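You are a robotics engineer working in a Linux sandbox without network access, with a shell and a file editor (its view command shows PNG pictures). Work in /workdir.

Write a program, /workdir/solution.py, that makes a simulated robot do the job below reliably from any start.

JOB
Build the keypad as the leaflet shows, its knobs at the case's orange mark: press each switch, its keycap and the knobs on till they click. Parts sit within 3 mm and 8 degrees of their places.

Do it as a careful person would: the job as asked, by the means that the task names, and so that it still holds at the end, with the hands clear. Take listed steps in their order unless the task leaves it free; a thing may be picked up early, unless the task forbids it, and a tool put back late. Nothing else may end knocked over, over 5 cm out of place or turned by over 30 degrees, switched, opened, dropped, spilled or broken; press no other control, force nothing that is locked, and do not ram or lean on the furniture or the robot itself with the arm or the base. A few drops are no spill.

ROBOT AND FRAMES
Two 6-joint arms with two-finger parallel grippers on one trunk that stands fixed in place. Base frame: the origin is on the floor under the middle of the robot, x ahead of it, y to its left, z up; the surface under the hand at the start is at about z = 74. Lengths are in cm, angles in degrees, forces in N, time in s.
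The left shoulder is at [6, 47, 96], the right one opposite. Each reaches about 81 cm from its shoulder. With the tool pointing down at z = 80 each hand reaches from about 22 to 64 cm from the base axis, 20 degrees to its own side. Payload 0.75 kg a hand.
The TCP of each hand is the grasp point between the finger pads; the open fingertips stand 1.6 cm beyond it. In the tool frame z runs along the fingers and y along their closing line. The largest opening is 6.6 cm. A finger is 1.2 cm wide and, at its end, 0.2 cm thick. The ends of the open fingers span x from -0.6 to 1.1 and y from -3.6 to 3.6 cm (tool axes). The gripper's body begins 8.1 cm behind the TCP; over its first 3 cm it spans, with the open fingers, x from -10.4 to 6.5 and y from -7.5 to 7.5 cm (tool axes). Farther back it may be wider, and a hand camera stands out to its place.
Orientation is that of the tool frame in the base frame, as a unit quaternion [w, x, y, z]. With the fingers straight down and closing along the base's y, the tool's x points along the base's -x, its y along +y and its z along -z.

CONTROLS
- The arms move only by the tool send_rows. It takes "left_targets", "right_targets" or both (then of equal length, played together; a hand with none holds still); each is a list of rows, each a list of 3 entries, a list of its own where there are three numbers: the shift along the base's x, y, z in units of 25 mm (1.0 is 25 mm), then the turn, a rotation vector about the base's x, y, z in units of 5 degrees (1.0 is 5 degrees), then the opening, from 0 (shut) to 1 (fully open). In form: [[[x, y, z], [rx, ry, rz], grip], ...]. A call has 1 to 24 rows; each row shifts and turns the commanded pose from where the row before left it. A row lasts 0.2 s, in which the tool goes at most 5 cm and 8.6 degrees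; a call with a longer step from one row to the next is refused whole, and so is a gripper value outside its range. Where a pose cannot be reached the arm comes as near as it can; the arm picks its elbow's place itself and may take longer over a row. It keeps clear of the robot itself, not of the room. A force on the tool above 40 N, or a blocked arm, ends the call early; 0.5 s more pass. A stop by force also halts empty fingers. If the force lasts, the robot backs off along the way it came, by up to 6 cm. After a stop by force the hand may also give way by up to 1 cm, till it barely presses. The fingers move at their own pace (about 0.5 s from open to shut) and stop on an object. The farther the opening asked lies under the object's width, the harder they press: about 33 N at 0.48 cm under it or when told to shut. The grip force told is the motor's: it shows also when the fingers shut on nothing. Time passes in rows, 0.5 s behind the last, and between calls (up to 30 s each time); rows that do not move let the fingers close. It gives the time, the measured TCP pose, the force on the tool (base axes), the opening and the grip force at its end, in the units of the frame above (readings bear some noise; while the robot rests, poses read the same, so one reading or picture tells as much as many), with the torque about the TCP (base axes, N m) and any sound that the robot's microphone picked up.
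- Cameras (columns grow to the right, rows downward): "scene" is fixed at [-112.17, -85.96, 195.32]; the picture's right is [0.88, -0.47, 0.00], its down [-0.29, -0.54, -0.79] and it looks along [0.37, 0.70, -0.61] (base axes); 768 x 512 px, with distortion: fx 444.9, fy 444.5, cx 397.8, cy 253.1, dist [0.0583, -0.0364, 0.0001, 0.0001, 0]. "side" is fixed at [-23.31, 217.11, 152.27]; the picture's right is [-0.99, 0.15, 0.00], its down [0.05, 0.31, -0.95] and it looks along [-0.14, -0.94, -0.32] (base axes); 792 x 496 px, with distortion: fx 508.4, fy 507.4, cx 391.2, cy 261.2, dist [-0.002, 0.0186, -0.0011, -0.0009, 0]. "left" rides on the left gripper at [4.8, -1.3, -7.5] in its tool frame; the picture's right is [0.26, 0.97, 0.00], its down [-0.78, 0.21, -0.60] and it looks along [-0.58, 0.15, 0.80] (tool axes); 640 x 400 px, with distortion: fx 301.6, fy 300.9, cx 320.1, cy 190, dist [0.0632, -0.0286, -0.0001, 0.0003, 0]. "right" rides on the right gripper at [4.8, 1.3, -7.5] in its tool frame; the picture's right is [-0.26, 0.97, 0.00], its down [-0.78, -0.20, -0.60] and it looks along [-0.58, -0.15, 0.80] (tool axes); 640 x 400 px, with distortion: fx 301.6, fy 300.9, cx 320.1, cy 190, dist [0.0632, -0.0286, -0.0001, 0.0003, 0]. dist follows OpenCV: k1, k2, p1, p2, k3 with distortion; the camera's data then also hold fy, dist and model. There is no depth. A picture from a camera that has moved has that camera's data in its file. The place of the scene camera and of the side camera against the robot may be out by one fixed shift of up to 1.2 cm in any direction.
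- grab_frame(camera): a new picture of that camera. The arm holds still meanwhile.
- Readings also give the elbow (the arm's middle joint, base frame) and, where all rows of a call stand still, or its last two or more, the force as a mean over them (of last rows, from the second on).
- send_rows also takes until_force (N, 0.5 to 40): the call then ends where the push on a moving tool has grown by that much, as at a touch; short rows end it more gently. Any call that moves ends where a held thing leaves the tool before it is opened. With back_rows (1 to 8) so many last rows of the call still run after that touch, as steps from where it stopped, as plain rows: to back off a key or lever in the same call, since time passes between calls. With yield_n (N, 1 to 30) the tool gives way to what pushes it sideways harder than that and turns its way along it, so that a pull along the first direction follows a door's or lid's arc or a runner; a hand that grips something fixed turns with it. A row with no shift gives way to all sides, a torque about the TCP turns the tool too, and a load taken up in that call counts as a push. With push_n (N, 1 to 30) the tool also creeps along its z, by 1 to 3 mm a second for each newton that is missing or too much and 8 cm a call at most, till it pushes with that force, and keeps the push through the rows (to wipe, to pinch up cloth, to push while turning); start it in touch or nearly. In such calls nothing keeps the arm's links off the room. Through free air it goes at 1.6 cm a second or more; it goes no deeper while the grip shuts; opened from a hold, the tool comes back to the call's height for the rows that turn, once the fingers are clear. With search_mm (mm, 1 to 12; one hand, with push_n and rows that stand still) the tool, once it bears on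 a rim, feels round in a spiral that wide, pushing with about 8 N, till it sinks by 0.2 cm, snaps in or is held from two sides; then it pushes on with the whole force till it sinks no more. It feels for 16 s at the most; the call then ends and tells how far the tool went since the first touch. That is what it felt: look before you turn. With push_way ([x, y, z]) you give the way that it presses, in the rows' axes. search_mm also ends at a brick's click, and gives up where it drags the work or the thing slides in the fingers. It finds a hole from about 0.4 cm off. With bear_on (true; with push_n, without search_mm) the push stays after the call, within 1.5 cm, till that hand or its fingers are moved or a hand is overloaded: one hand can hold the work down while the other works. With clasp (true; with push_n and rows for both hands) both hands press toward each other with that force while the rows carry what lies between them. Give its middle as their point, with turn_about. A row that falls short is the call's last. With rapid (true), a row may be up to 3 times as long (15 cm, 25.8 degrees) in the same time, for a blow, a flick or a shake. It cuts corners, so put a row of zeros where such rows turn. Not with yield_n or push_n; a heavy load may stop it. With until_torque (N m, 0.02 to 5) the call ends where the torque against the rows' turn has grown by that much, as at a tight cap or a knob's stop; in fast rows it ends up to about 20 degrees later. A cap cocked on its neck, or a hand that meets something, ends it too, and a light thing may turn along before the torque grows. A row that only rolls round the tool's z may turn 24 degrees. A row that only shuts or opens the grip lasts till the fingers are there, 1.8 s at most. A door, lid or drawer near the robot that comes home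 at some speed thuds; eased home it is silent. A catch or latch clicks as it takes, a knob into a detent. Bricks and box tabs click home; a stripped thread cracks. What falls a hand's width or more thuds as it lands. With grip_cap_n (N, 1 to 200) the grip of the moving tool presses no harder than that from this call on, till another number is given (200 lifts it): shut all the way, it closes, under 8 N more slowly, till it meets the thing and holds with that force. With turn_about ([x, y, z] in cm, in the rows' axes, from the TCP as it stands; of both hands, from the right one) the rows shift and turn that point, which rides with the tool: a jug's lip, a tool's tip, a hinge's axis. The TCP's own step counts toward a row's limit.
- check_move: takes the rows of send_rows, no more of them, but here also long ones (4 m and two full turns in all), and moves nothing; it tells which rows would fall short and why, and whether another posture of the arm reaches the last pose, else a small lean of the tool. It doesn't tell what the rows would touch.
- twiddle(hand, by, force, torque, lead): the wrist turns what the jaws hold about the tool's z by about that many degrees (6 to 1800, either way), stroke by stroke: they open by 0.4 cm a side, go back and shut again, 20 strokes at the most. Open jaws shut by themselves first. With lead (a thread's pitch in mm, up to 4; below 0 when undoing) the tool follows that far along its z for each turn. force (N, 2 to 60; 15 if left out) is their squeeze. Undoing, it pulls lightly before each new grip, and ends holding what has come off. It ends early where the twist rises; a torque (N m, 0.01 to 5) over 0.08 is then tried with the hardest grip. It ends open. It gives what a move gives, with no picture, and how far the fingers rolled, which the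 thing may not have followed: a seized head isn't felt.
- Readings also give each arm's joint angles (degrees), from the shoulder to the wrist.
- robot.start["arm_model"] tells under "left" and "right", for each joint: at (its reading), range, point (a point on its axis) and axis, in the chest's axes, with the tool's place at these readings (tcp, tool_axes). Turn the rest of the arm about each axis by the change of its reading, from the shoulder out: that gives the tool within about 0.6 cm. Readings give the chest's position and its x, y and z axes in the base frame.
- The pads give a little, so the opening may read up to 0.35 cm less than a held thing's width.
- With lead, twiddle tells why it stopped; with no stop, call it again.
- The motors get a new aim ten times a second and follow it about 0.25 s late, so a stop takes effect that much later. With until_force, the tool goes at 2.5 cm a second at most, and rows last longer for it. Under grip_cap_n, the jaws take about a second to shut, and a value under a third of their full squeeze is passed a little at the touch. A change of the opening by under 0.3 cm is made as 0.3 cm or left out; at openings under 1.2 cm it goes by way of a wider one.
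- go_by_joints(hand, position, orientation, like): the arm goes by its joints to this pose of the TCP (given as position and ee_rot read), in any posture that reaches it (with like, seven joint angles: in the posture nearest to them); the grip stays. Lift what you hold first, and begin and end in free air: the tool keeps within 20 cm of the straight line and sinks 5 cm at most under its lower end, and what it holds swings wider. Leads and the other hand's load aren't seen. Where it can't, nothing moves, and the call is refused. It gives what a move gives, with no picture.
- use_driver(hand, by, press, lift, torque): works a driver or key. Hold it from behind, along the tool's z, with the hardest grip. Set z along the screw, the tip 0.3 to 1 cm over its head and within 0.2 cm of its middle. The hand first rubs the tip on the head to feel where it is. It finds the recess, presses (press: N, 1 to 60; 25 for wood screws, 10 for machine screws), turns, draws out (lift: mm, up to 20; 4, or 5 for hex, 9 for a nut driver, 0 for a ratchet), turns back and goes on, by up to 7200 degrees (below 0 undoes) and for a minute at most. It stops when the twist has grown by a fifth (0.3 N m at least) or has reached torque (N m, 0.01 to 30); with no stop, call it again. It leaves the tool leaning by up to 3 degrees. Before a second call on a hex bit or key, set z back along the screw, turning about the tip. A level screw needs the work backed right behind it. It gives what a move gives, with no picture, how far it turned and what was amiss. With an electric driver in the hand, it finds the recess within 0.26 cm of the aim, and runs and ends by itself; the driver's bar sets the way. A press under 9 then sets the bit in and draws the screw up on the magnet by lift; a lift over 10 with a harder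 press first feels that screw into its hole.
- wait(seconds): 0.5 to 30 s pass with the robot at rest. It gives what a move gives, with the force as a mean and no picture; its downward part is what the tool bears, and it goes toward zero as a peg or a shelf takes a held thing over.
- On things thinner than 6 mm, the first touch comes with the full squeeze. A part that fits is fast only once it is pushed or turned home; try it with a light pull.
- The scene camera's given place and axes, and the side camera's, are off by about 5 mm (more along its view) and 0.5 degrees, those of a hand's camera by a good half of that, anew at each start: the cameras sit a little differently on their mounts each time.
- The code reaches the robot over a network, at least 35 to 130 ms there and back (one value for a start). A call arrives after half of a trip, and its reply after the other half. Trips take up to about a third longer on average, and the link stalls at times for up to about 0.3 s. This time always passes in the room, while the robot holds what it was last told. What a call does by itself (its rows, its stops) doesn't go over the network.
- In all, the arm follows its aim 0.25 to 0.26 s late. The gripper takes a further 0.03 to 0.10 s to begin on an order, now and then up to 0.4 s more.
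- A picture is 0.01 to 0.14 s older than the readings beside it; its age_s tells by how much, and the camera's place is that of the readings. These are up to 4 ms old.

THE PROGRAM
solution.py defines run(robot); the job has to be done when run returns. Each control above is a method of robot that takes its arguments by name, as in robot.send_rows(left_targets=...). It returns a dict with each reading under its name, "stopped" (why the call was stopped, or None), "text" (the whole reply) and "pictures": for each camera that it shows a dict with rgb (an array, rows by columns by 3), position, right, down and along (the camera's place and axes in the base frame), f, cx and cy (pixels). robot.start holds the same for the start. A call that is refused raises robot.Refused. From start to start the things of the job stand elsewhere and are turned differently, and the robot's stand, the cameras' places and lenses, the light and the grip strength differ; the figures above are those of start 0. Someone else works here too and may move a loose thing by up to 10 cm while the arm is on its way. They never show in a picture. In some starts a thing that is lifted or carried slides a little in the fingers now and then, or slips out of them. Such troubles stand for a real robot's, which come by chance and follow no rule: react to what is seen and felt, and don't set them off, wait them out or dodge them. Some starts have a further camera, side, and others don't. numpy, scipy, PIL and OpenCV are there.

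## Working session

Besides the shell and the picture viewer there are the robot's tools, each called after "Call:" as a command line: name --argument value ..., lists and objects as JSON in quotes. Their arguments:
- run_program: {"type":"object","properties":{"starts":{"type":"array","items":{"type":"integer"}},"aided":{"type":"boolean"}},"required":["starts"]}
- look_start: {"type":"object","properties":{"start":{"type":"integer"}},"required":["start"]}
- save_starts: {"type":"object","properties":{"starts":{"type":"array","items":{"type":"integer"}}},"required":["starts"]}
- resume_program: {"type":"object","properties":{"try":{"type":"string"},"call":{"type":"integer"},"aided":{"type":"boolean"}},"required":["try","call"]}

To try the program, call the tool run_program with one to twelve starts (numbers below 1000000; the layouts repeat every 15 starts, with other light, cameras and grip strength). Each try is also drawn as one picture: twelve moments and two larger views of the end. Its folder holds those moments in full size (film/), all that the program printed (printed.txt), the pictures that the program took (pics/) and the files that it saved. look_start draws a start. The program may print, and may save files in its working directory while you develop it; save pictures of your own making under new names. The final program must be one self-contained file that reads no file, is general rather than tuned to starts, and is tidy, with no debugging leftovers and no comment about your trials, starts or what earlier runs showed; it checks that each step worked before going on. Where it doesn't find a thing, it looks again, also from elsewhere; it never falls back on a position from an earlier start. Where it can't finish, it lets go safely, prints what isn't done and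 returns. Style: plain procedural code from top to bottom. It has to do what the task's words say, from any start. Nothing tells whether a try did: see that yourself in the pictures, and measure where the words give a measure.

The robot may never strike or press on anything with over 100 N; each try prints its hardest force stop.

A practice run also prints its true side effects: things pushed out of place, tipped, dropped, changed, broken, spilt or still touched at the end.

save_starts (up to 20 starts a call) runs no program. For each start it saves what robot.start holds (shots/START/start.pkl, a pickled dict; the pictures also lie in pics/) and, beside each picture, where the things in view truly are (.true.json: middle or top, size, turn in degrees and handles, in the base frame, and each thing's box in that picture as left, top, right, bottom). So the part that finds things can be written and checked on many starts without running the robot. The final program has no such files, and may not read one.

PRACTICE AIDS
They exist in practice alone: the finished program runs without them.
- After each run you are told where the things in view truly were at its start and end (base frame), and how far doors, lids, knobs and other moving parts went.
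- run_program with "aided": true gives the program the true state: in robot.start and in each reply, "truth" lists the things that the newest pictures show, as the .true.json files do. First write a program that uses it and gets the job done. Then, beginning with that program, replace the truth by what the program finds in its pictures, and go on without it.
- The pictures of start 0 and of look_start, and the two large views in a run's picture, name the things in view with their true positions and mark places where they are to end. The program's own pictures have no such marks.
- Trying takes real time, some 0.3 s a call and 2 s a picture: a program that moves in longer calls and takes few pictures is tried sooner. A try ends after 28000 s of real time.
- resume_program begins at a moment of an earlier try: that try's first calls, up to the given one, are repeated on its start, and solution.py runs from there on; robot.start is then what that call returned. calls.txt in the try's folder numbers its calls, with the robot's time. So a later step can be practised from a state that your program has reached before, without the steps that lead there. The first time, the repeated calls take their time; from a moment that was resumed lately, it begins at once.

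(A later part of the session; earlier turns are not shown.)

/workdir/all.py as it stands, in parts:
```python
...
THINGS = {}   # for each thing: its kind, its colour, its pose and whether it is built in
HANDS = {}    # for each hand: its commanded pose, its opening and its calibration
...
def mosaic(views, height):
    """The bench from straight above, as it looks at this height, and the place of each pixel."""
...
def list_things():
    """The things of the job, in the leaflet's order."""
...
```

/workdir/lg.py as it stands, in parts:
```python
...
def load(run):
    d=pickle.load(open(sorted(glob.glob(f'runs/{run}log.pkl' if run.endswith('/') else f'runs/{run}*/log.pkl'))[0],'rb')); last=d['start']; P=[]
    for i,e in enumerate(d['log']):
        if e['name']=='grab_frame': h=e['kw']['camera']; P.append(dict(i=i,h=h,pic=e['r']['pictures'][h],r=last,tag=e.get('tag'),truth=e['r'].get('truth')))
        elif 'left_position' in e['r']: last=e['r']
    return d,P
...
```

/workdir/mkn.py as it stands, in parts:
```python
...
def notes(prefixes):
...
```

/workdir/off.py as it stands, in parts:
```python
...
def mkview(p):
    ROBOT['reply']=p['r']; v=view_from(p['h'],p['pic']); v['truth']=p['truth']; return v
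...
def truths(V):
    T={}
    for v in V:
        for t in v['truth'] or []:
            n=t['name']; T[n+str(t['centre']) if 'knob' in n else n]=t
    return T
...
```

```bash
cd /workdir && cat p5.py p6.py dev.py
```

```text
# ---------------------------------------------------------------- planning grips
# A grip is the pose of the hand in the frame of the thing; the fingers close along the thing's y.

WIDTHS = {"case": 6.2, "board": 4.0, "plate": 4.0, "switch": 1.5, "cap": 1.75, "knob": 1.98}
GRIP_HEIGHTS = {"case": 0.3, "board": 0.0, "plate": 0.0, "switch": 0.7, "cap": 0.25, "knob": 0.5}
SEAT_HEIGHTS = {"case": 0.0, "board": PAD_TOP, "plate": BOARD_TOP, "switch": BOARD_TOP, "cap": BOARD_TOP + 1.2, "knob": BOARD_TOP + 0.7}


def list_things():
    """The things of the job, in the leaflet's order."""
    entries = [(kind, kind, None, 0.0) for kind in ("case", "board", "plate")]
    entries += [(f"{colour} {kind}", kind, colour, x) for kind in ("switch", "cap") for colour, x in KEY_X.items()]
    entries += [(f"{which} knob", "knob", "yellow", x) for which, x in zip(("inner", "outer"), SHAFT_X)]
    THINGS.clear()
    for name, kind, colour, x in entries:
        THINGS[name] = {"name": name, "kind": kind, "colour": colour, "seat": frame([x, 0, SEAT_HEIGHTS[kind]]),
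                        "pose": None, "origin": None, "built": False, "done": False}


def seat_of(thing):
    return THINGS["case"]["pose"] @ thing["seat"]


def pick_options(hand, thing):
    """All grips, each with the best of the poses that the thing may be taken to have, and with its cost.
    A small part may be taken by any side, and a little askew: the fingers turn it square."""
    kind = thing["kind"]
    ways = list(itertools.product((0, 180), range(-33, 46, 3), (0, 8, -8) if kind == "switch" else (0,)))
    grips = np.array([frame([0, 0, GRIP_HEIGHTS[kind] + 0.5 * abs(np.sin(radians(lean)))], radians([roll, 0, 0]))
                      @ pointing_down([0, 0, 0], yaw, lean) for yaw, lean, roll in ways])
    askew = range(0, 90, 15) if kind == "knob" else (0, 8, -8) if kind in SMALL else (0,)
    turns = list(itertools.product(range(0, 360, 90) if kind in SMALL else (0,), askew))
    poses = np.array([thing["pose"] @ level([0, 0, 0], quarter + extra) for quarter, extra in turns])
    sides = np.array([[x, y * (WIDTHS[kind] / 2 + 0.8), 0] for x in (-0.7, 0.7) for y in (-1, 1)])
    room = np.array([room_at(apply(pose, sides), thing).min() for pose in poses])
    costs = 30 * np.maximum(0.8 - room, 0) + [0 if kind == "knob" else abs(extra) / 3 for _, extra in turns]
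    costs = costs[:, None] + strain(hand, poses[:, None] @ grips)
    # With the camera underneath, a leaning hand sees its load from the side and judges it less well.
    slants = [max(lean / 12, -lean / 17) ** 2 + abs(roll) / 2 for _, lean, roll in ways]
    return grips, poses[costs.argmin(0)], costs.min(0) + slants


def carry_costs(hand, options, targets):
    """For each target pose and each grip: the cost of bringing the thing there."""
    grips, _, costs = options
    table = np.full((len(targets), len(grips)), np.inf)
    table[:, np.isfinite(costs)] = strain(hand, targets[:, None] @ grips[np.isfinite(costs)])
    return table + costs


def plan_carry(thing, targets, extra=0.0):
    """The cheapest way to bring a thing to one of these poses: cost, hand, grip, the thing's pose and the target."""
    plans = []
    for hand in SIDE:
        grips, poses, _ = options = pick_options(hand, thing)
        costs = carry_costs(hand, options, targets) + np.reshape(extra, (-1, 1))
        target, grip = np.unravel_index(costs.argmin(), costs.shape)
        plans.append((costs.min(), hand, grips[grip], poses[grip], targets[target]))
    return min(plans, key=lambda plan: plan[0])


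def slide_poses(start, moves, share):
    """Where a thing is after a share of each of these moves: x and y in cm, and a turn in degrees."""
    poses = np.tile(start, (len(moves), 1, 1))
    poses[:, :3, :3] = Rotation.from_euler("z", share * moves[:, 2:], degrees=True).as_matrix() @ start[:3, :3]
    poses[:, :2, 3] += share * moves[:, :2]
    return poses


def plan_case():
    """Chooses where to slide the case so that the hands can build well. Gives what that gains, the hand, the grip,
    the move (x, y and turn), the points that the case sweeps, and the caps and knobs that lie in its way."""
    case = THINGS["case"]
    start = level(case["pose"][:3, 3], yaw_of(case["pose"]))
    moves = np.array([[0, 0, 0]] + [[x - start[0, 3], y - start[1, 3], turn] for x in np.arange(27, 49, 1.5)
                                    for y in range(-8, 16, 2) for turn in range(-96, 97, 12)])
    rim = np.array([[x, y, 0, 1] for x in range(-10, 11, 2) for y in (-3.1, 0, 3.1)])
    stages = np.stack([slide_poses(start, moves, share) for share in np.linspace(0, 1, 13)], 1)
    swept = np.einsum("nsij,kj->nski", stages, rim)[..., :3]
    costs, in_way = np.where(swept[..., 0].min((1, 2)) > 21, 4 * np.maximum(23 - swept[:, -1, :, 0].min(1), 0) ** 2, np.inf), []
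    parts = [thing for thing in loose_things() if thing is not case]
    for part in parts:
        gaps = gap_from(part, swept).min(2) - 1.2 * (part["kind"] == "switch")
        crowding = np.where(gaps.min(1) < min(1.2, gaps[0, 0] - 0.2), np.inf, 4 * np.maximum(3.5 - gaps[:, -1], 0) ** 2)
        in_way.append((crowding > 12) & (part["kind"] in ("cap", "knob")))
        costs += np.where(in_way[-1], 12, crowding)
    free = np.isfinite(costs)
    for part in parts:
        own = [carry_costs(hand, pick_options(hand, part), stages[free, -1] @ part["seat"]).min(1) for hand in SIDE]
        costs[free] += np.minimum(np.min(own, 0), 16 if part["kind"] in ("cap", "knob") else 60)
    plans = []
    for hand in SIDE:
        options = pick_options(hand, case)
        total = costs[free, None] + np.maximum(*[carry_costs(hand, options, stages[free, stage]) for stage in (6, 12)])
        move, grip = np.unravel_index(total.argmin(), total.shape)
        move = np.flatnonzero(free)[move]
        plans.append((min(costs[0], 999) - total.min(), hand, options[0][grip], moves[move], swept[move].reshape(-1, 3),
                      [part for part, blocks in zip(parts, in_way) if blocks[move]]))
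    return max(plans, key=lambda plan: plan[0])


def plan_aside(thing, seat, swept):
    """The cheapest way to bring a cap or a knob to a free place, clear of these points, and from there to its seat."""
    stands = [apply(other["origin"], [[x * SOLIDS[other["kind"]][0][:, 0].max(), 0, 0] for x in np.linspace(-1, 1, 9)])
              for other in THINGS.values() if other["origin"] is not None and other["origin"][2, 3] > TABLE + 0.5]
    places = np.array([[x, y, TABLE] for x in range(27, 52, 3) for y in range(-24, 25, 3)])
    places = [place for place in places[room_at(places, thing) > 4]
              if all(norm((points - place)[:, :2], axis=1).min() > 5.5 for points in stands + [swept])]
    if not places:
        raise Trouble(f"there is no free place for the {thing['name']}")
    onward = [plan_carry(dict(thing, pose=frame(place)), seat[None])[0] for place in places]
    targets = np.array([level(place, yaw) for place in places for yaw in range(0, 360, 30)])
    return plan_carry(thing, targets, np.repeat(onward, 12) + 0.02 * norm((targets - thing["pose"])[:, :2, 3], axis=1))


def plan_press(top):
    """The hand that presses best on this place, its pose in the place's frame, and the point of its tips that touches."""
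    plans = []
    for hand, yaw, lean in itertools.product(SIDE, range(0, 360, 30), range(-24, 25, 6)):
        corner = np.array([0.4 * np.sign(lean), 0, 0])
        spot = pointing_down([0, 0, 0], yaw, lean) @ frame(-corner)
        way = inv(HANDS[hand]["aim"]) @ top @ spot
        cost = strain(hand, raised(top @ spot, -2)) + (lean / 8) ** 2 + 0.02 * norm(way[:3, 3]) + 0.5 * norm(turn_of(way))
        plans.append((cost, hand, spot, corner))
    return min(plans, key=lambda plan: plan[0])[1:]


# ---------------------------------------------------------------- picking and placing

# How far above its seat a part first meets what it goes into.
ENTRIES = {"board": 0.7, "plate": 0.55, "switch": 0.55, "cap": 0.4, "knob": 1.0}


def look_from(hand, pose):
    if norm((hand_pose(hand) - pose)[:2, 3]) > 2 or norm(turn_of(inv(pose) @ hand_pose(hand))) > radians(10):
        take_turn(hand)
        travel(hand, above(pose))
    glide(hand, pose)
    return look(hand)


def confirm(view, thing):
    if not fit_thing([view], thing):
        thing["pose"] = None
        raise Trouble(f"the {thing['name']} isn't where it was")


def fit_held(view, thing):
    """Measures how a thing sits in the fingers. It can turn only about the place where they pinch it."""
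    state, hand_at = HANDS[view["hand"]], true_pose(view["hand"], view["joints"])
    pinch = frame(state["grip"][:3, 3])
    contours, expected = contours_of(thing, inv(pinch)), hand_at @ inv(state["grip"]) @ pinch
    roll = 6 if thing["kind"] == "switch" else 1
    doubt = [0.15, 0.04, 0.06, roll, 1.5, 1] if thing["kind"] in SMALL else [0.5, 0.1, 0.15, 2, 2, 1]
    pose, _ = search([view], contours, expected, [0.4, 0.1, 0.1, 2 * roll, 0, 0])
    pose, support = refine([view], contours, pose, expected, doubt)
    note("held", thing["name"], n=len(support), sup=support.mean(), d=np.r_[(inv(expected) @ pose)[:3, 3], degrees(turn_of(inv(expected) @ pose))], tilt=tilt_of(pose), show=(view, contours, pose))
    state["grip"] = pinch @ inv(pose) @ hand_at
    state["load"] = [apply(inv(state["grip"]), solid) for solid in SOLIDS[thing["kind"]]]
    blank_out(view, inv(state["camera"]), state["load"])


def holds(hand, thing):
    return abs(reading(hand, "gripper_width") - WIDTHS[thing["kind"]] + 0.1) < 0.35


def pick(hand, thing, grip, taken_as):
    state = HANDS[hand]
    turned = inv(thing["pose"]) @ taken_as
    state["opening"] = WIDEST
    confirm(look_from(hand, hover(taken_as @ grip)), thing)
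    state["opening"] = min(WIDTHS[thing["kind"]] + 1.0, WIDEST)
    thing["origin"] = thing["pose"] @ turned
    descend(hand, thing["origin"] @ grip, np.zeros(3), 0.11 if thing["kind"] == "switch" else 0.16)
    set_fingers(hand, 0)
    note("grip", thing["name"], width=reading(hand, "gripper_width"), lean=degrees(np.arcsin(-grip[2, 0])))
    if not holds(hand, thing):
        let_go(hand)
        raise Trouble(f"the fingers missed the {thing['name']}")
    state.update(held=thing, grip=frame((inv(thing["origin"]) @ hand_pose(hand) - grip)[:3, 3] * [1, 0, 1]) @ grip)
    fit_held(look(hand), thing)


def let_go(hand, room=1.4):
    HANDS[hand].update(held=None, load=[])
    set_fingers(hand, reading(hand, "gripper_width") + room)
    rise(hand)
    set_fingers(hand, WIDEST)


def slide_case(hand, grip, move):
    case = THINGS["case"]
    pick(hand, case, grip, case["pose"])
    poses = [slide_poses(case["pose"], move[None], share)[0] @ HANDS[hand]["grip"]
             for share in np.r_[0, eased(int(6 + max(1.5 * norm(move[:2]), abs(move[2]) / 3)))]]
    joints = joints_for(hand, np.array(poses)) + radians(SLIDING_LEAD)
    play(hand, joint_path(hand, joints[0], 3) + [forward(hand, angles) for angles in joints])
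    push(hand, read_joints(hand), -3)
    reached = hand_pose(hand) @ inv(HANDS[hand]["grip"])
    case["pose"] = level([*reached[:2, 3], TABLE], yaw_of(reached))
    let_go(hand)
    confirm(look(hand), case)


def lower(hand, target, entry, tolerance):
    """Lowers what the hand holds toward a target pose, lined up by this height above it, till it rests.
    Gives how far above the target that is."""
    grip = HANDS[hand]["grip"]
    point, goal = inv(grip)[:3, 3], target[:3, 3]
    ROBOT["sounds"].clear()
    descend(hand, raised(target @ grip, entry + 0.2), point, tolerance)
    for _ in range(6):
        miss = goal - apply(hand_pose(hand), point)
        if ROBOT["sounds"] or miss[2] > 0.15 or reading(hand, "ft_force")[2] > 8:
            break
        steer(hand, np.r_[np.clip(miss[:2], -0.15, 0.15), np.clip(miss[2], -0.7, -0.3)])
    note("sunk", _, at=apply(inv(target) @ hand_pose(hand), point), f=reading(hand, "ft_force"))
    return apply(hand_pose(hand), point)[2] - goal[2]


def snapped():
    return ROBOT["sounds"][-1:] in (["snap"], ["click"])


def goes_in(hand, thing, target):
    """Tries to set a part in. A cap or a knob would topple from its stem, so it is pressed on while it is held."""
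    height = lower(hand, target, ENTRIES[thing["kind"]], 0.11)
    if thing["kind"] not in ("cap", "knob"):
        return height < ENTRIES[thing["kind"]] - 0.12
    for _ in range(6 if height < 0.7 * ENTRIES[thing["kind"]] else 0):
        if not snapped() and reading(hand, "ft_force")[2] < 19:
            steer(hand, np.array([0, 0, -0.25]))
    note("onstem", snapped(), at=(inv(target) @ hand_pose(hand) @ inv(HANDS[hand]["grip"]))[:3, 3], f=reading(hand, "ft_force"))
    return snapped()


def put_down(hand, thing, target):
    fit_held(look_from(hand, hover(target @ HANDS[hand]["grip"])), thing)
    lower(hand, target, 0.4, 0.12 if thing["kind"] == "switch" else 0.5)
    thing["pose"] = target
    let_go(hand)
    confirm(look_from(hand, hover(target @ HANDS[hand]["grip"])), thing)


def move_aside(thing, plan):
    _, hand, grip, taken_as, target = plan
    pick(hand, thing, grip, taken_as)
    rise(hand)
    put_down(hand, thing, target)


def sits_home(view, thing):
    """Whether a view shows a part in its place on the keypad."""
    seat = seat_of(thing)
    around = [apply(inv(thing["seat"]) @ other["seat"], solid) for other in THINGS.values()
              if other["built"] and other["kind"] in SMALL and other["seat"][0, 3] != thing["seat"][0, 3] for solid in SOLIDS[other["kind"]]]
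    if thing["kind"] not in SMALL:
        around = [apply(inv(thing["seat"]), wall) for wall in WALLS]
    contours = contours_of(thing, around=around)
    pose, _ = search([view], contours, seat, [0.2, 0.2, 0, 0, 0, 8 * (thing["kind"] in ("switch", "cap"))])
    pose, support = refine([view], contours, pose, seat, [0.3, 0.3, 0.05, 0.3, 0.3, 8])
    off = inv(seat) @ pose
    note("home", thing["name"], n=len(support), sup=support.mean(), d=np.r_[off[:3, 3], degrees(turn_of(off))], show=(view, contours, pose))
    return len(support) > 15 and support.mean() > 0.72 and norm(off[:3, 3]) < 0.25


def fit_in(hand, thing):
    state, case = HANDS[hand], THINGS["case"]
    spot = thing["seat"] @ state["grip"]
    # The board and the plate hide the case below them, so it is looked at from aside.
    asides = [(0, 0)] if thing["kind"] in SMALL else [(-8, 9), (-8, -9), (1, 5), (1, -5)]
    poses = [hover(case["pose"] @ frame(np.sign(np.diag(spot)[:3]) * [x, y * SIDE[hand], 0]) @ spot) for x, y in asides]
    for nudge in (0, 0, 0.12, -0.12):
        rise(hand)
        view = look_from(hand, max(poses, key=lambda pose: min(leeway(hand, above(pose)), 2)))
        fit_held(view, thing)
        confirm(view, case)
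        if thing["kind"] not in SMALL:
            rise(hand)
            travel(hand, above(seat_of(thing) @ state["grip"]))
        if goes_in(hand, thing, seat_of(thing) @ frame([nudge, 0, 0])):
            break
    else:
        raise Trouble(f"the {thing['name']} doesn't go in")
    thing["built"] = True
    let_go(hand, 2.5)
    view = look_from(hand, hover(case["pose"] @ spot))
    confirm(view, case)
    note("truth", thing["name"])
    if not sits_home(view, thing):
        thing.update(built=False, pose=raised(seat_of(thing), 0.3))
        raise Trouble(f"the {thing['name']} didn't go in")
    thing["done"] = thing["kind"] not in SMALL or snapped()


def press(thing):
    """Presses a part home with the shut fingertips."""
    case = THINGS["case"]
    top = thing["seat"] @ frame([0, 0, 0.1 + max(solid[:, 2].max() for solid in SOLIDS[thing["kind"]])])
    hand, spot, corner = plan_press(case["pose"] @ top)
    HANDS[hand]["opening"] = WIDEST
    confirm(look_from(hand, hover(case["pose"] @ top @ spot)), case)
    HANDS[hand]["opening"] = 0
    ROBOT["sounds"].clear()
    descend(hand, raised(case["pose"] @ top @ spot, 0.3), corner, 0.17)
    steer(hand, np.array([0, 0, -0.65]))
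    joints = read_joints(hand)
    log = []
    for force in range(3, 25, 2):
        push(hand, joints, force, 3)
        log.append(reading(hand, "ft_force")[2])
        if snapped() or norm(reading(hand, "ft_force")) > 31:
            break
    note("pressed", thing["name"], ROBOT["sounds"][:], fz=np.round(log).astype(int), f=reading(hand, "ft_force"), at=apply(inv(case["pose"] @ top) @ hand_pose(hand), corner))
    push(hand, joints, 0)
    rise(hand)
    set_fingers(hand, WIDEST)
    view = look(hand)
    confirm(view, case)
    thing["done"] = sits_home(view, thing) and snapped()
    note("truth", thing["name"])


def place_case():
    """The case is too heavy to lift, so it is slid to where both hands reach it well."""
    case = THINGS["case"]
    gain, hand, grip, move, swept, in_way = plan_case()
    note("slide", gain, hand, move, [part["name"] for part in in_way])
    if gain < 8:
        case["done"] = True
    elif in_way:
        seat = slide_poses(case["pose"], move[None], 1)[0] @ in_way[0]["seat"]
        move_aside(in_way[0], plan_aside(in_way[0], seat, swept))
    else:
        slide_case(hand, grip, move)


def recover(hand):
    """Brings a hand back into free air, and puts back what it still holds."""
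    thing = HANDS[hand]["held"]
    if not thing or thing["built"] or thing["kind"] in ("case", "holder"):
        let_go(hand)
    rise(hand)
    take_command(hand)
    if HANDS[hand]["held"] and holds(hand, thing):
        put_down(hand, thing, thing["origin"])
    elif HANDS[hand]["held"]:
        thing["pose"] = None
        let_go(hand)


def advance(thing):
    """Takes the next step toward building a part in."""
    case = THINGS["case"]
    if case["pose"] is None or thing["pose"] is None:
        return look_round()
    if thing["built"]:
        return press(thing)
    if not case["done"]:
        return place_case()
    seat = seat_of(thing)
    cost, hand, grip, taken_as, _ = plan_carry(thing, seat[None])
    note("plan", thing["name"], cost, hand)
    if cost > 4 and thing["kind"] in ("cap", "knob"):
        detour = plan_aside(thing, seat, seat[None, :3, 3])
        if detour[0] < cost + 2 and thing["origin"] is None:
            return move_aside(thing, detour)
    if np.isinf(cost):
        case["done"] = False
        raise Trouble(f"the {thing['name']} is out of reach")
    pick(hand, thing, grip, taken_as)
    fit_in(hand, thing)


def build_in(thing):
    """Works on a part till it is built in, or till too many steps have failed."""
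    upset = False
    note("begin", thing["name"])
    for _ in range(12):
        try:
            if upset:
                recover(ROBOT["hand"])
            upset = False
            advance(thing)
        except (Trouble, ROBOT["robot"].Refused) as trouble:
            note("TROUBLE", str(trouble))
            upset = True
        if thing["done"]:
            return True
    return False


def run(robot):
    ROBOT.update(robot=robot, reply=robot.start, sounds=[], hand="right")
    for hand in SIDE:
        HANDS[hand] = {"aim": read_pose(hand), "opening": WIDEST, "held": None, "grip": None, "load": [],
                       "offsets": np.zeros(6), "shift": np.zeros(3), "base": np.zeros(3)}
        fit_camera(hand, robot.start["pictures"][hand])
    for hand in SIDE:
        take_command(hand)
    list_things()
    find_missing(survey())
    note("found", [name for name, thing in THINGS.items() if thing["pose"] is None])
    for thing in list(THINGS.values())[1:]:
        if not build_in(thing):
            break
    for hand in SIDE:
        park(hand)
    print("Not done:", [name for name, thing in THINGS.items() if not thing["done"]])


import pickle, time, copy, sys
np.set_printoptions(precision=2,suppress=True,linewidth=200)
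LOG=[]; NOTES=[]
def sound(): return ROBOT['reply'].get('heard') or ''
def note(*a,**k):
    if 'show' in k:
        v,c,p=k['show']; S=inv(eye_of(v))@p; k['show']=(v['lens'],project(v,apply(S,contour_points(v,S,c)[0])))
    NOTES.append(dict(a=a,k=k,n=len(LOG),t=ROBOT['reply'].get('time_s'),state=copy.deepcopy((HANDS,THINGS))))
class Spy:
    def __init__(s,r): s.r=r; s.start=r.start; s.Refused=r.Refused
    def __getattr__(s,name):
        def f(**kw):
            r=getattr(s.r,name)(**kw); g=sys._getframe(1); tag=[]
            while g and len(tag)<7: tag.append(g.f_code.co_name); g=g.f_back
            LOG.append(dict(name=name,kw=kw,r=r if name=='grab_frame' else {k:v for k,v in r.items() if k!='pictures'},tag=tag,cmd={h:HANDS[h]['aim'].copy() for h in HANDS}))
            if r.get('heard') or r.get('stopped'): note('EVENT',tag[1],r.get('heard'),r.get('stopped'))
            return r
        return f
_run=run
def run(robot):
    try: _run(Spy(robot))
    except Trouble as t: note('TROUBLE',str(t))
    finally: print([x['a'][1] for x in NOTES if x['a'][0]=='TROUBLE']); pickle.dump(dict(log=LOG,start=robot.start,notes=NOTES),open('log.pkl','wb'))
```

```bash
cd /workdir && cat off.py lg.py ms.py nt.py ed.py mkr.py mkn.py mk; ls; ls runs* tries* 2>/dev/null | tail -30
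```

```text
# offline harness
import sys,glob,pickle,time
src=''.join(open(f).read() for f in sorted(glob.glob('/workdir/p[0-9].py')))
exec(compile(src,'/workdir/all.py','exec')); open('/workdir/all.py','w').write(src)
import lg
def note(*a,**k): pass
from dv import zoom,tile
np.set_printoptions(precision=2,suppress=True,linewidth=200)
def begin(start):
    ROBOT.update(reply=start); out=[]
    for h in SIDE:
        HANDS[h]=dict(aim=read_pose(h),opening=6.6,offsets=np.zeros(6),shift=np.zeros(3),base=np.zeros(3),load=[]); out.append(fit_camera(h,start['pictures'][h]))
    return out
def mkview(p):
    ROBOT['reply']=p['r']; v=view_from(p['h'],p['pic']); v['truth']=p['truth']; return v
def vec(T): return np.r_[T[:3,3],degrees(turn_of(T))]
def over(view,items,at=None,rad=2,size=370,gamma=.7,text=''):
    E=inv(eye_of(view)); pts=[(project(view,apply(E@T,contour_points(view,E@T,c)[0])),(0,255,0) if k%2==0 else (255,0,255)) for k,(c,T) in enumerate(items)]
    if at is None: b=(0,0,640,400)
    else: X=apply(E,[at]); u=np.clip(project(view,X)[0],0,[640,400]); r=min(300,300*rad/max(X[0,2],1)); b=(u[0]-r,u[1]-r,u[0]+r,u[1]+r)
    im=zoom(view['lens']['rgb'],b,size/(b[2]-b[0]),pts=pts,gamma=gamma,ticks=False); cv2.putText(im,text,(3,14),0,.45,(0,255,255)); return im
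def truths(V):
    T={}
    for v in V:
        for t in v['truth'] or []:
            n=t['name']; T[n+str(t['centre']) if 'knob' in n else n]=t
    return T
def marks(T):
    M=[]
    for n,t in T.items():
        if 'keycap' in n or 'key switch' in n: M.append((n.split()[0],'cap' if 'cap' in n else 'switch',np.array(t['centre'])))
        if 'knob' in n: M.append(('yellow','knob',np.array(t['centre'])))
        if n=='keypad board': M+=[(c,'square',apply(level(t['centre'],t['yaw']),[-7.4+2.2*i,0,-.7])) for i,c in enumerate(COLOURS)]
    return M
def survey_of(run):
    d,P=lg.load(run); begin(d['start']); V=[mkview(p) for p in P]; S=[s for v in V for s in spots_in(v)]; calibrate(S); return V,S,truths(V)
def truecal(S,T,verbose=True,sag=False):
    M=marks(T); obs={h:[] for h in SIDE}
    for m in landmarks_from(S,1.5):
        e,k,X=min((norm(m['position']-X),k,tuple(X)) for c,k,X in M if c==m['colour'])
        if e<2.5 and k!='knob':
            for s in m['spots']: obs[s['view']['hand']].append((s,np.r_[X[:2],SPOT_HEIGHTS[k]]))
    db=np.r_[radians([3]*6+[.3]*3),.2,.2,.2,1,1,1,.01,.01]
    for h in SIDE:
        st=HANDS[h]; sp=[o[0] for o in obs[h]]; X=np.array([o[1] for o in obs[h]])
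        def f(v):
            p=v*db; st.update(offsets=p[:6],camera=frame(turn=p[6:9])@st['mount'],shift=p[9:12]); o,w=sight_lines(sp); return np.r_[np.cross(apply(frame(p[12:15],[*p[15:],0]),X-shoulder(h))+shoulder(h)-o,w).ravel()/.05,v]
        s=least_squares(f,np.zeros(17),loss='soft_l1'); r=f(s.x)
        if verbose: print('  true',h,degrees(st['offsets']),st['shift'],degrees(s.x*db)[6:9],'base',(s.x*db)[12:15],degrees(s.x*db)[15:],'res',np.percentile(norm(r[:-17].reshape(-1,3),axis=1)*.05,[50,90]),len(sp))
def things_true(S,T):
    "truth things moved into the calibrated frame"
    M=marks(T); A=[];B=[]
    for m in landmarks_from(S,.8):
        e,k,X=min((norm(m['position']-X),k,tuple(X)) for c,k,X in M if c==m['colour'])
        if e<2 and len(m['spots'])>2 and k!='knob': A.append(X[:2]); B.append(m['position'][:2])
    A=np.array(A)@[1,1j];B=np.array(B)@[1,1j]; r=np.vdot(A-A.mean(),B-B.mean()); r/=abs(r); t=B.mean()-r*A.mean(); G=level([t.real,t.imag,0],degrees(np.angle(r))); out=[]
    for n,t in T.items():
        for key,kind,z in(('keycap','cap',74),('key switch','switch',HOLDER_TOP),('knob','knob',74),('keypad case','case',74),('keypad board','board',75.8),('switch plate','plate',75.8),('switch holder','holder',74)):
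            if key in n: out.append(dict(kind=kind,colour=n.split()[0],pose=G@level([*t['centre'][:2],z],t['yaw'])))
    return out,G
def cached(run):
    import os
    f=f'/tmp/cal_{run}.pkl'; d,P=lg.load(run); begin(d['start']); V=[mkview(p) for p in P]; S=[s for v in V for s in spots_in(v)]
    if os.path.exists(f): HANDS.update(pickle.load(open(f,'rb')))
    else: calibrate(S); pickle.dump(HANDS,open(f,'wb'))
    return V,S,truths(V)
RUNS=('015_start0','015_start1','015_start3','015_start22')
import pickle,glob,sys,cv2,numpy as np
from dv import tile,zoom
def load(run):
    d=pickle.load(open(sorted(glob.glob(f'runs/{run}log.pkl' if run.endswith('/') else f'runs/{run}*/log.pkl'))[0],'rb')); last=d['start']; P=[]
    for i,e in enumerate(d['log']):
        if e['name']=='grab_frame': h=e['kw']['camera']; P.append(dict(i=i,h=h,pic=e['r']['pictures'][h],r=last,tag=e.get('tag'),truth=e['r'].get('truth')))
        elif 'left_position' in e['r']: last=e['r']
    return d,P
if __name__=='__main__':
    d,P=load(sys.argv[1]); ids=eval(sys.argv[2]); box=eval(sys.argv[3]) if len(sys.argv)>3 else (0,0,640,400); cols=int(sys.argv[4]) if len(sys.argv)>4 else 3
    ims=[zoom(P[i]['pic']['rgb'],box,1500/cols/(box[2]-box[0]),gamma=.7,ticks=False) for i in ids]
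    for i,im in zip(ids,ims): cv2.putText(im,str(i),(5,20),0,.6,(0,255,255),2)
    tile(ims,cols,sys.argv[5] if len(sys.argv)>5 else 'v/a.png')
def scatter(sets,title='',size=(370,280),xr=None,yr=None):
    im=np.full((size[1],size[0],3),255,np.uint8); X=np.concatenate([s[0] for s in sets]); Y=np.concatenate([s[1] for s in sets])
    xr=xr or(X.min(),X.max()); yr=yr or(Y.min(),Y.max())
    f=lambda x,y:(int(30+(x-xr[0])/(xr[1]-xr[0])*(size[0]-40)),int(size[1]-20-(y-yr[0])/(yr[1]-yr[0])*(size[1]-30)))
    def ticks(r):
        s=10**np.floor(np.log10((r[1]-r[0])/3)); s*=[m for m in(1,2,5,10) if (r[1]-r[0])/s/m<10][0]; return np.arange(np.ceil(r[0]/s),r[1]/s)*s
    for t in ticks(xr): cv2.line(im,f(t,yr[0]),f(t,yr[1]),(215,)*3); cv2.putText(im,'%g'%round(t,4),(f(t,0)[0]-10,size[1]-5),0,.35,(0,0,0))
    for t in ticks(yr): cv2.line(im,f(xr[0],t),f(xr[1],t),(215,)*3); cv2.putText(im,'%g'%round(t,4),(0,f(0,t)[1]+4),0,.35,(0,0,0))
    for s,c in zip(sets,[(0,0,255),(255,0,0),(0,160,0),(0,0,0),(255,0,255),(0,160,255),(160,160,0),(120,120,120)]*4):
        for x,y in zip(s[0],s[1]): cv2.circle(im,f(x,y),2,c,-1)
    cv2.putText(im,title,(40,15),0,.45,(0,0,0)); return im
# python ms.py box cols width RUN:id,id ... : overlays from several runs
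import sys,lg,cv2
from dv import zoom,tile
box=eval(sys.argv[1]) or (0,0,640,400); cols=int(sys.argv[2]); W=int(sys.argv[3]); ims=[]
for a in sys.argv[4:]:
  r,ids=a.split(':'); d,P=lg.load(r.replace('_','_start')+'/' if 'start' not in r else r)
  for i in eval('['+ids+']'):
    x=d['notes'][int(i)]
    if i!=int(i): pic,u=[p for p in P if p['i']>=x['n']][0]['pic'],[]
    else: pic,u=x['k'].get('show') or ([p for p in P if p['i']<x['n']][-1]['pic'],[])
    im=zoom(pic['rgb'],box,W/cols/(box[2]-box[0]),pts=[(u,(0,255,0))] if len(u) else [],gamma=.75,ticks=False); cv2.putText(im,r+' %g '%i+' '.join(map(str,x['a'][:2])),(4,16),0,.5,(0,255,255)); ims.append(im)
tile(ims,cols)
# python nt.py RUN [regex] [from] [to] : print notes
import sys,re,numpy as np,lg
np.set_printoptions(precision=2,suppress=True,linewidth=200)
def fm(v):
    if isinstance(v,(float,np.floating)): return '%.2f'%v
    if isinstance(v,(list,tuple,np.ndarray)): return '['+' '.join(fm(x) for x in v)+']'
    return str(v)
TN=lambda n:{'case':'keypad case','board':'keypad board','plate':'switch plate'}.get(n) or ('brass knob' if 'knob' in n else n.replace(' switch',' key switch').replace(' cap',' keycap'))
def rel(d,n,name):
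    c=None;ts=[]
    for e in d['log'][:n]:
        tr=e['r'].get('truth') or []
        c=next((t for t in tr if t['name']=='keypad case'),c); ts=[t for t in tr if t['name']==TN(name)] or ts
    if not c: return ''
    o='case '+fm(c['centre'][:2])+' %d '%c['yaw']
    for t in ts:
        z=(complex(*t['centre'][:2])-complex(*c['centre'][:2]))*np.exp(-1j*np.radians(c['yaw'])); o+=fm([z.real,z.imag,*t['foot_top_z']])+' yaw %d tilt %d '%((t['yaw']-c['yaw']+180)%360-180,t['tilt'])
    return o
def line(d,i):
    x=d['notes'][i]; s='#%d c%d '%(i,x['n'])+' '.join(map(fm,x['a']))+' '+' '.join(k+'='+fm(v) for k,v in x['k'].items() if k!='show' and fm(v))
    return s+(rel(d,x['n'],x['a'][1]) if x['a'][0]=='truth' else '')
if __name__=='__main__':
    d,P=lg.load(sys.argv[1]); A=sys.argv[2:]+[None]*3
    for i in range(len(d['notes']))[int(A[1] or 0):int(A[2]) if A[2] else None]:
        s=line(d,i)
        if re.search(A[0] or '',s): print(s)
def rep(f,*pairs):
    s=open('/workdir/'+f).read()
    for a,b in zip(pairs[::2],pairs[1::2]):
        assert s.count(a)>=1,(f,a); s=s.replace(a,b)
    open('/workdir/'+f,'w').write(s)
def fn(f,name,new):
    import re
    s=open('/workdir/'+f).read(); a=s.index('def '+name+'('); m=re.search(r'\n\n\n',s[a:]); b=a+m.end() if m else len(s)
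    open('/workdir/'+f,'w').write(s[:a]+(new.strip('\n')+('\n\n\n' if m else '\n') if new else '')+s[b:])
# python mkr.py RUN CALL : solution.py that restores the state and runs exp.main
import sys,lg,pickle,glob
d,P=lg.load(sys.argv[1]); n=int(sys.argv[2]); H,T=[x for x in d['notes'] if x['n']<=n][-1]['state']
for h in H:
    H[h]['aim']=d['log'][n-1]['cmd'][h]
    for e in d['log'][:n]:
        if h+'_targets' in e['kw']: H[h]['opening']=e['kw'][h+'_targets'][-1][2]*6.6
src=''.join(open(f).read() for f in sorted(glob.glob('p[0-9].py')))+'\n'+open('exp.py').read()+f'''
def run(robot):
    H,T=pickle.loads({pickle.dumps((H,T))!r})
    list_things(); HANDS.update(H); ROBOT.update(robot=robot,reply=robot.wait(seconds=.5))
    for k in THINGS: THINGS[k].update({{a:b for a,b in T[k].items() if a!='seat'}})
    note('resumed'); main()
'''+open('dev.py').read()
open('solution.py','w').write(src)
# caches notes (no pictures) of runs
import glob,pickle,os
def notes(prefixes):
    for r in prefixes:
        for f in sorted(glob.glob(f'runs/{r}*/')):
            c=f'/tmp/notes_{f[5:-1]}.pkl'
            if not os.path.exists(c):
                if not os.path.exists(f+'log.pkl'): continue
                d=pickle.load(open(f+'log.pkl','rb'))
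                for x in d['notes']: x['k'].pop('show',None)
                for e in d['log']: e['r'].pop('pictures',None)
                d['start'].pop('pictures',None); pickle.dump(d,open(c,'wb'))
            yield f[5:-1],pickle.load(open(c,'rb'))
cat p[0-9].py dev.py > solution.py
all.py
an1.py
an2.py
an3.py
an4.py
an5.py
an6.py
an7.py
b0.py
ba1.pkl
ba1.py
ba2.py
ba3.py
ba4.py
cal1.py
cal2.py
cams5.pkl
cams8.pkl
common.py
dev.py
ds.py
dv.py
ed.py
ef.py
exp.py
exprun.py
jl.py
kin.py
lay.py
lg.py
mk
mkn.py
mkr.py
mont.py
ms.py
nt.py
off.py
old
p1.py
p2.py
p3.py
p4.py
p5.py
p6.py
part.py
pics
runs
sh.py
shots
solution.py
start0
t1.py
t10.py
t11.py
t12.py
t13.py
t14.py
t15.py
t16.py
t17.py
t18.py
t19.py
t2.py
t20.py
t21.py
t22.py
t23.py
t24.py
t25.py
t26.py
t27.py
t28.py
t29.py
t3.py
t4.py
t5.py
t6.py
t7.py
t8.py
t9.py
tr.py
v
022_start2
022_start4
023_start2
023_start4
024_start4
025_start4
026_start4
027_start4
028_start2
028_start4
029_start2
029_start4
030_start30
030_start31
030_start32
030_start33
030_start34
030_start37
031_start2
031_start37
032_start2
032_start37
033_start14
033_start22
033_start33
033_start36
033_start38
033_start39
033_start42
033_start43
```

```bash
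cd /workdir && python nt.py 033_start38/ "" 22 70; df -h /workdir | tail -1; du -sh runs; nproc; free -g
```

```text
#22 c101 held red cap n=38 sup=1.00 d=[0.02 0.00 0.03 0.16 -0.23 0.15] tilt=0.76
#23 c107 held red cap n=39 sup=0.97 d=[-0.01 0.00 0.00 0.14 0.09 0.10] tilt=0.87
#24 c112 descend left 0 miss=[0.02 -0.03 0.01]
#25 c113 sunk 1 at=[0.03 -0.03 0.06] f=[-0.70 2.10 10.30]
#26 c119 fit red cap True n=77 sup=1.00 moved=[0.03 0.02 0.00] yaw=-0.14
#27 c119 slide 351.86 left [-20.74 -6.41 -24.00] [] 
#28 c124 fit case True n=171 sup=0.99 moved=[0.10 -0.09 0.10] yaw=0.05
#29 c129 descend left 0 miss=[0.06 -0.08 -0.10]
#30 c130 grip case width=6.17 lean=-9.00
#31 c132 held case n=158 sup=0.96 d=[0.00 -0.00 -0.08 0.28 0.04 0.09] tilt=0.50
#32 c140 fit case True n=171 sup=0.98 moved=[-0.03 -0.08 0.11] yaw=0.01
#33 c140 slide 0.56 left [-0.96 -2.49 0.00] [] 
#34 c140 plan board 0.02 left 
#35 c145 fit board True n=202 sup=1.00 moved=[0.00 -0.01 0.03] yaw=-0.25
#36 c150 descend left 0 miss=[-0.02 -0.01 -0.10]
#37 c151 grip board width=3.91 lean=0.00
#38 c153 held board n=221 sup=1.00 d=[0.00 0.01 -0.01 -0.38 0.25 -0.19] tilt=0.03
#39 c159 held board n=221 sup=1.00 d=[-0.01 0.00 -0.13 -0.10 3.58 0.18] tilt=3.21
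#40 c159 fit case True n=42 sup=1.00 moved=[0.00 0.30 -0.06] yaw=0.19
#41 c166 descend left 0 miss=[0.13 -0.09 0.04]
#42 c172 descend left 1 miss=[-0.04 -0.03 -0.08]
#43 c175 sunk 3 at=[0.12 -0.03 -0.08] f=[2.40 -2.20 8.60]
#44 c181 fit case True n=259 sup=0.97 moved=[-0.01 -0.11 -0.04] yaw=-0.23
#45 c181 truth board case [31.90 2.80] -80 [0.00 0.00 75.50 77.20] yaw 0 tilt 0 
#46 c181 home board n=183 sup=1.00 d=[0.00 0.00 -0.01 0.00 -0.00 0.06]
#47 c181 begin plate 
#48 c181 plan plate 0.01 left 
#49 c186 fit plate True n=304 sup=1.00 moved=[-0.03 0.02 0.04] yaw=-0.04
#50 c191 descend left 0 miss=[0.00 -0.01 -0.01]
#51 c192 grip plate width=3.93 lean=0.00
#52 c194 held plate n=320 sup=0.78 d=[-0.05 0.01 -0.02 -1.62 0.28 0.10] tilt=1.09
#53 c197 EVENT travel thud stopped in row 9 (left hand): the held thing left the tool; the commanded pose is now the measured one 
#54 c197 TROUBLE the left hand was stopped 
#55 c243 fit case True n=1653 sup=1.00 moved=[-0.01 0.01 0.05] yaw=0.01
#56 c243 fit red switch True n=240 sup=1.00 moved=[0.03 0.00 -0.00] yaw=7.88
#57 c243 fit yellow switch True n=239 sup=1.00 moved=[0.05 0.02 0.00] yaw=9.95
#58 c243 fit green switch True n=161 sup=1.00 moved=[0.03 -0.01 -0.00] yaw=6.44
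#59 c243 fit blue switch True n=249 sup=1.00 moved=[0.04 -0.02 -0.00] yaw=8.04
#60 c243 fit purple switch True n=240 sup=1.00 moved=[0.02 -0.01 -0.00] yaw=10.99
#61 c243 fit red cap True n=229 sup=1.00 moved=[0.01 -0.02 -0.00] yaw=-29.72
#62 c243 fit yellow cap True n=217 sup=1.00 moved=[-0.01 0.03 0.00] yaw=-6.91
#63 c243 fit green cap True n=224 sup=1.00 moved=[0.02 0.02 0.00] yaw=-32.01
#64 c243 fit blue cap True n=229 sup=1.00 moved=[0.01 0.01 -0.00] yaw=14.13
#65 c243 fit purple cap True n=224 sup=1.00 moved=[0.01 0.03 -0.00] yaw=-7.57
#66 c243 fit inner knob True n=288 sup=1.00 moved=[0.06 0.00 -0.00] yaw=-0.01
#67 c243 fit outer knob True n=288 sup=0.92 moved=[0.02 0.02 -0.00] yaw=-0.01
#68 c243 ends plate scores=[0.34 0.35] top=0.19
#69 c243 found [plate] 
/dev/vda        252G  5.0G   77G   7% /
3.5G	runs
2
               total        used        free      shared  buff/cache   available
Mem:               3           0           2           0           1           3
Swap:              0           0           0
```

View /workdir/start0/pics/000_left.png

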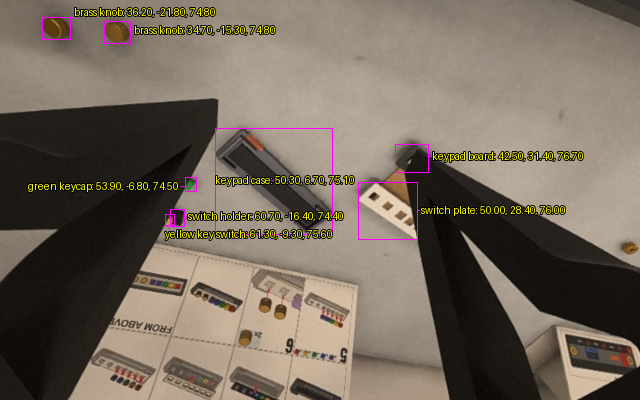

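```bash
cd /workdir && cat >> off.py <<'EOF'
def state_at(run,note_i):
    import copy
    d,P=lg.load(run); H,T=copy.deepcopy(d['notes'][note_i]['state']); HANDS.update(H); list_things()
    for k in THINGS: THINGS[k].update({a:b for a,b in T[k].items() if a!='seat'})
    return d,P
def views_in(P,a,b): return [mkview(p) for p in P if a<=p['i']<b]
EOF
cat > t30.py <<'EOF'
from off import *
d,P=state_at('033_start38/',68)
V=views_in(P,197,243); print(len(V))
ims=[]
for h in (74.5,):
    im,pl=mosaic(V,h); im=np.clip(im*170,0,255).astype(np.uint8)[::-1,::-1,::-1]; ims.append(cv2.resize(im,None,fx=3.5,fy=3.5,interpolation=cv2.INTER_CUBIC))
cv2.imwrite('v/a.png',np.vstack(ims))
for k,t in truths(V).items(): print(k,t)
EOF
python t30.py | cut -c1-220
```

```text
14
keypad case {'name': 'keypad case', 'centre': [31.9, 2.8, 75.1], 'size': [20.0, 6.2, 2.2], 'yaw': -80.0, 'tilt': 0, 'foot_top_z': [74.0, 76.2]}
keypad board {'name': 'keypad board', 'centre': [31.9, 2.8, 76.4], 'size': [18.0, 4.0, 1.8], 'yaw': -80.0, 'tilt': 0, 'foot_top_z': [75.5, 77.2]}
switch plate {'name': 'switch plate', 'centre': [46.4, 19.3, 74.2], 'size': [18.0, 4.0, 0.5], 'yaw': -61.0, 'tilt': 0, 'foot_top_z': [74.0, 74.5]}
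red key switch {'name': 'red key switch', 'centre': [60.0, -16.3, 75.6], 'size': [1.6, 1.6, 1.8], 'yaw': -81.0, 'tilt': 0, 'foot_top_z': [74.7, 76.5]}
yellow key switch {'name': 'yellow key switch', 'centre': [58.4, -5.6, 75.6], 'size': [1.6, 1.6, 1.8], 'yaw': -81.0, 'tilt': 0, 'foot_top_z': [74.7, 76.5]}
green key switch {'name': 'green key switch', 'centre': [60.6, -19.9, 75.6], 'size': [1.6, 1.6, 1.8], 'yaw': -81.0, 'tilt': 0, 'foot_top_z': [74.7, 76.5]}
blue key switch {'name': 'blue key switch', 'centre': [58.9, -9.2, 75.6], 'size': [1.6, 1.6, 1.8], 'yaw': -81.0, 'tilt': 0, 'foot_top_z': [74.7, 76.5]}
purple key switch {'name': 'purple key switch', 'centre': [59.5, -12.8, 75.6], 'size': [1.6, 1.6, 1.8], 'yaw': -81.0, 'tilt': 0, 'foot_top_z': [74.7, 76.5]}
red keycap {'name': 'red keycap', 'centre': [29.4, 18.2, 74.5], 'size': [1.8, 1.8, 1.1], 'yaw': -120.0, 'tilt': 0, 'foot_top_z': [74.0, 75.1]}
yellow keycap {'name': 'yellow keycap', 'centre': [35.8, -15.0, 74.5], 'size': [1.8, 1.8, 1.1], 'yaw': -97.0, 'tilt': 0, 'foot_top_z': [74.0, 75.1]}
green keycap {'name': 'green keycap', 'centre': [49.7, -5.5, 74.5], 'size': [1.8, 1.8, 1.1], 'yaw': -121.0, 'tilt': 0, 'foot_top_z': [74.0, 75.1]}
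blue keycap {'name': 'blue keycap', 'centre': [62.0, -26.8, 74.5], 'size': [1.8, 1.8, 1.1], 'yaw': -165.0, 'tilt': 0, 'foot_top_z': [74.0, 75.1]}
purple keycap {'name': 'purple keycap', 'centre': [51.5, -22.7, 74.5], 'size': [1.8, 1.8, 1.1], 'yaw': -97.0, 'tilt': 0, 'foot_top_z': [74.0, 75.1]}
brass knob[40.7, -8.8, 74.8] {'name': 'brass knob', 'centre': [40.7, -8.8, 74.8], 'size': [2.0, 2.0, 1.6], 'yaw': -166.0, 'tilt': 0, 'foot_top_z': [74.0, 75.6]}
brass knob[28.5, -16.9, 74.8] {'name': 'brass knob', 'centre': [28.5, -16.9, 74.8], 'size': [2.0, 2.0, 1.6], 'yaw': 129.0, 'tilt': 0, 'foot_top_z': [74.0, 75.6]}
plate rest {'name': 'plate rest', 'centre': [47.4, 35.8, 74.9], 'size': [14.0, 11.0, 1.8], 'yaw': -65.0, 'tilt': 0, 'foot_top_z': [74.0, 75.8]}
leaflet {'name': 'leaflet', 'centre': [74.2, 7.3, 87.3], 'size': [42.0, 19.3, 26.5], 'yaw': -89.0, 'tilt': 0, 'foot_top_z': [74.0, 100.5]}
switch holder {'name': 'switch holder', 'centre': [59.5, -12.8, 74.4], 'size': [18.4, 2.8, 0.9], 'yaw': -81.0, 'tilt': 0, 'foot_top_z': [74.0, 74.9]}
```

View /workdir/v/a.png

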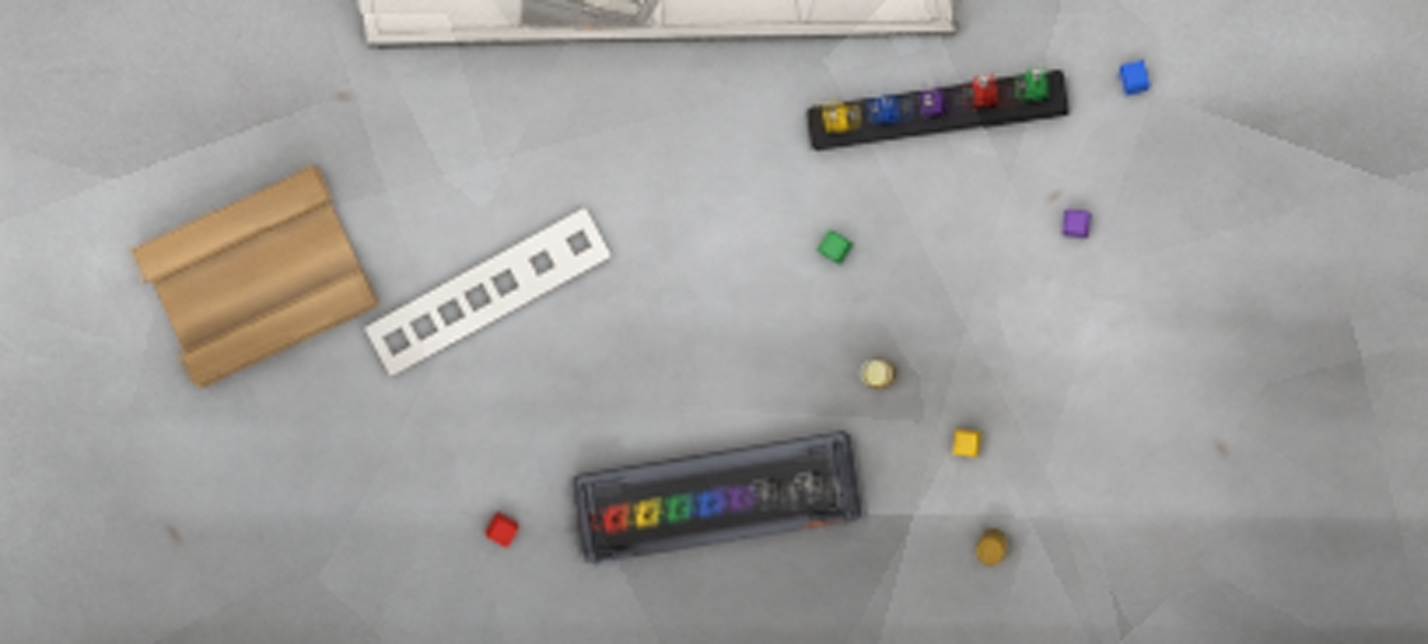

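```bash
cd /workdir && cat > ev.py <<'EOF'
# python ev.py PREFIX... : events and troubles of runs
import sys,mkn,numpy as np
from nt import line
for name,d in mkn.notes(sys.argv[1:]):
    cur=''; out=[]
    for i,x in enumerate(d['notes']):
        a=x['a']
        if a[0]=='begin': cur=a[1]
        if a[0]=='TROUBLE': out.append('#%d %s: T %s'%(i,cur,a[1][:50]))
        if a[0]=='EVENT' and (a[3] or a[2]!='snap'): out.append('#%d %s: %s %s %s'%(i,cur,a[1],a[2] or '',(a[3] or '').split(':')[-1][:28]))
        if a[0]=='held':
            v=x['k']['d']
            if np.abs(v[:3]).max()>.2 or abs(v[4])>3: out.append('#%d %s held %s'%(i,a[1],np.round(v,1)))
    T=d['notes'][-1]['state'][1]
    print(name,'t=%d'%d['notes'][-1]['t'],'last:',cur,'|',' | '.join(out[:int(__import__('os').environ.get('N',8))]))
EOF
python ev.py 030 031 032 033
```

```text
030_start30 t=2432 last: green cap | #111 yellow switch held [-0.2  0.   0.  -0.2 -0.  -0. ] | #278 green cap: T the green cap didn't go in | #281 green cap: T the green cap isn't where it was
030_start31 t=1683 last: outer knob | 
030_start32 t=1547 last: outer knob | 
030_start33 t=1776 last: green cap | #204 green cap: T the green cap didn't go in | #207 green cap: T the green cap isn't where it was | #217 green cap: T the green cap isn't where it was | #227 green cap: T the green cap isn't where it was
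030_start34 t=1936 last: outer knob | #257 blue cap: T the blue cap isn't where it was
030_start37 t=1546 last: purple switch | #32 board: set_fingers   the force on the tool passe | #33 board: T the left hand was stopped | #34 board: rise   the arm was blocked; the co | #35 board: T the left hand was stopped | #36 board: rise   the arm was blocked; the co | #37 board: T the left hand was stopped | #40 board: T the case isn't where it was | #166 blue switch: set_fingers   the force on the tool passe
032_start2 t=1235 last:  | 
032_start37 t=1251 last:  | 
033_start14 t=850 last: board | #30 board: rise   the held thing left the too | #31 board: T the left hand was stopped | #55 board: T the case isn't where it was | #84 board: T the case isn't where it was | #113 board: T the case isn't where it was | #142 board: T the case isn't where it was | #143 board held [-0.   0.  -0.2  0.1  2.7  0.1]
033_start22 t=1159 last: plate | #54 plate: T the case isn't where it was | #83 plate: T the case isn't where it was | #112 plate: T the case isn't where it was | #141 plate: T the case isn't where it was | #170 plate: T the case isn't where it was | #199 plate: T the case isn't where it was
033_start33 t=1147 last: outer knob | #189 green cap held [ 0.3  0.   0.2 -0.2 -0.7  0.2]
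033_start36 t=1428 last: red switch | #24 board: T row 1 steps farther than a row can; nothing moved | #27 board: T the case isn't where it was | #79 plate held [-0.  -0.  -0.2  0.2  0.8  0.2] | #89 plate: T the plate doesn't go in | #90 plate held [ 0.  -0.  -0.3  1.2  0.1  0.2] | #117 plate: T the plate doesn't go in | #127 plate held [-0.   0.  -0.2 -0.5  0.4 -0.1] | #156 red switch: T the left hand can't get down to its place
033_start38 t=1120 last: plate | #39 board held [-0.   0.  -0.1 -0.1  3.6  0.2] | #53 plate: travel thud  the held thing left the too | #54 plate: T the left hand was stopped
033_start39 t=1221 last: outer knob | #213 blue cap: T the fingers missed the blue cap | #216 blue cap: T the blue cap isn't where it was
033_start42 t=1127 last: outer knob | 
033_start43 t=853 last: board | #32 board: T the case isn't where it was | #61 board: T the case isn't where it was | #90 board: T the case isn't where it was | #119 board: T the case isn't where it was | #148 board: T the case isn't where it was
```

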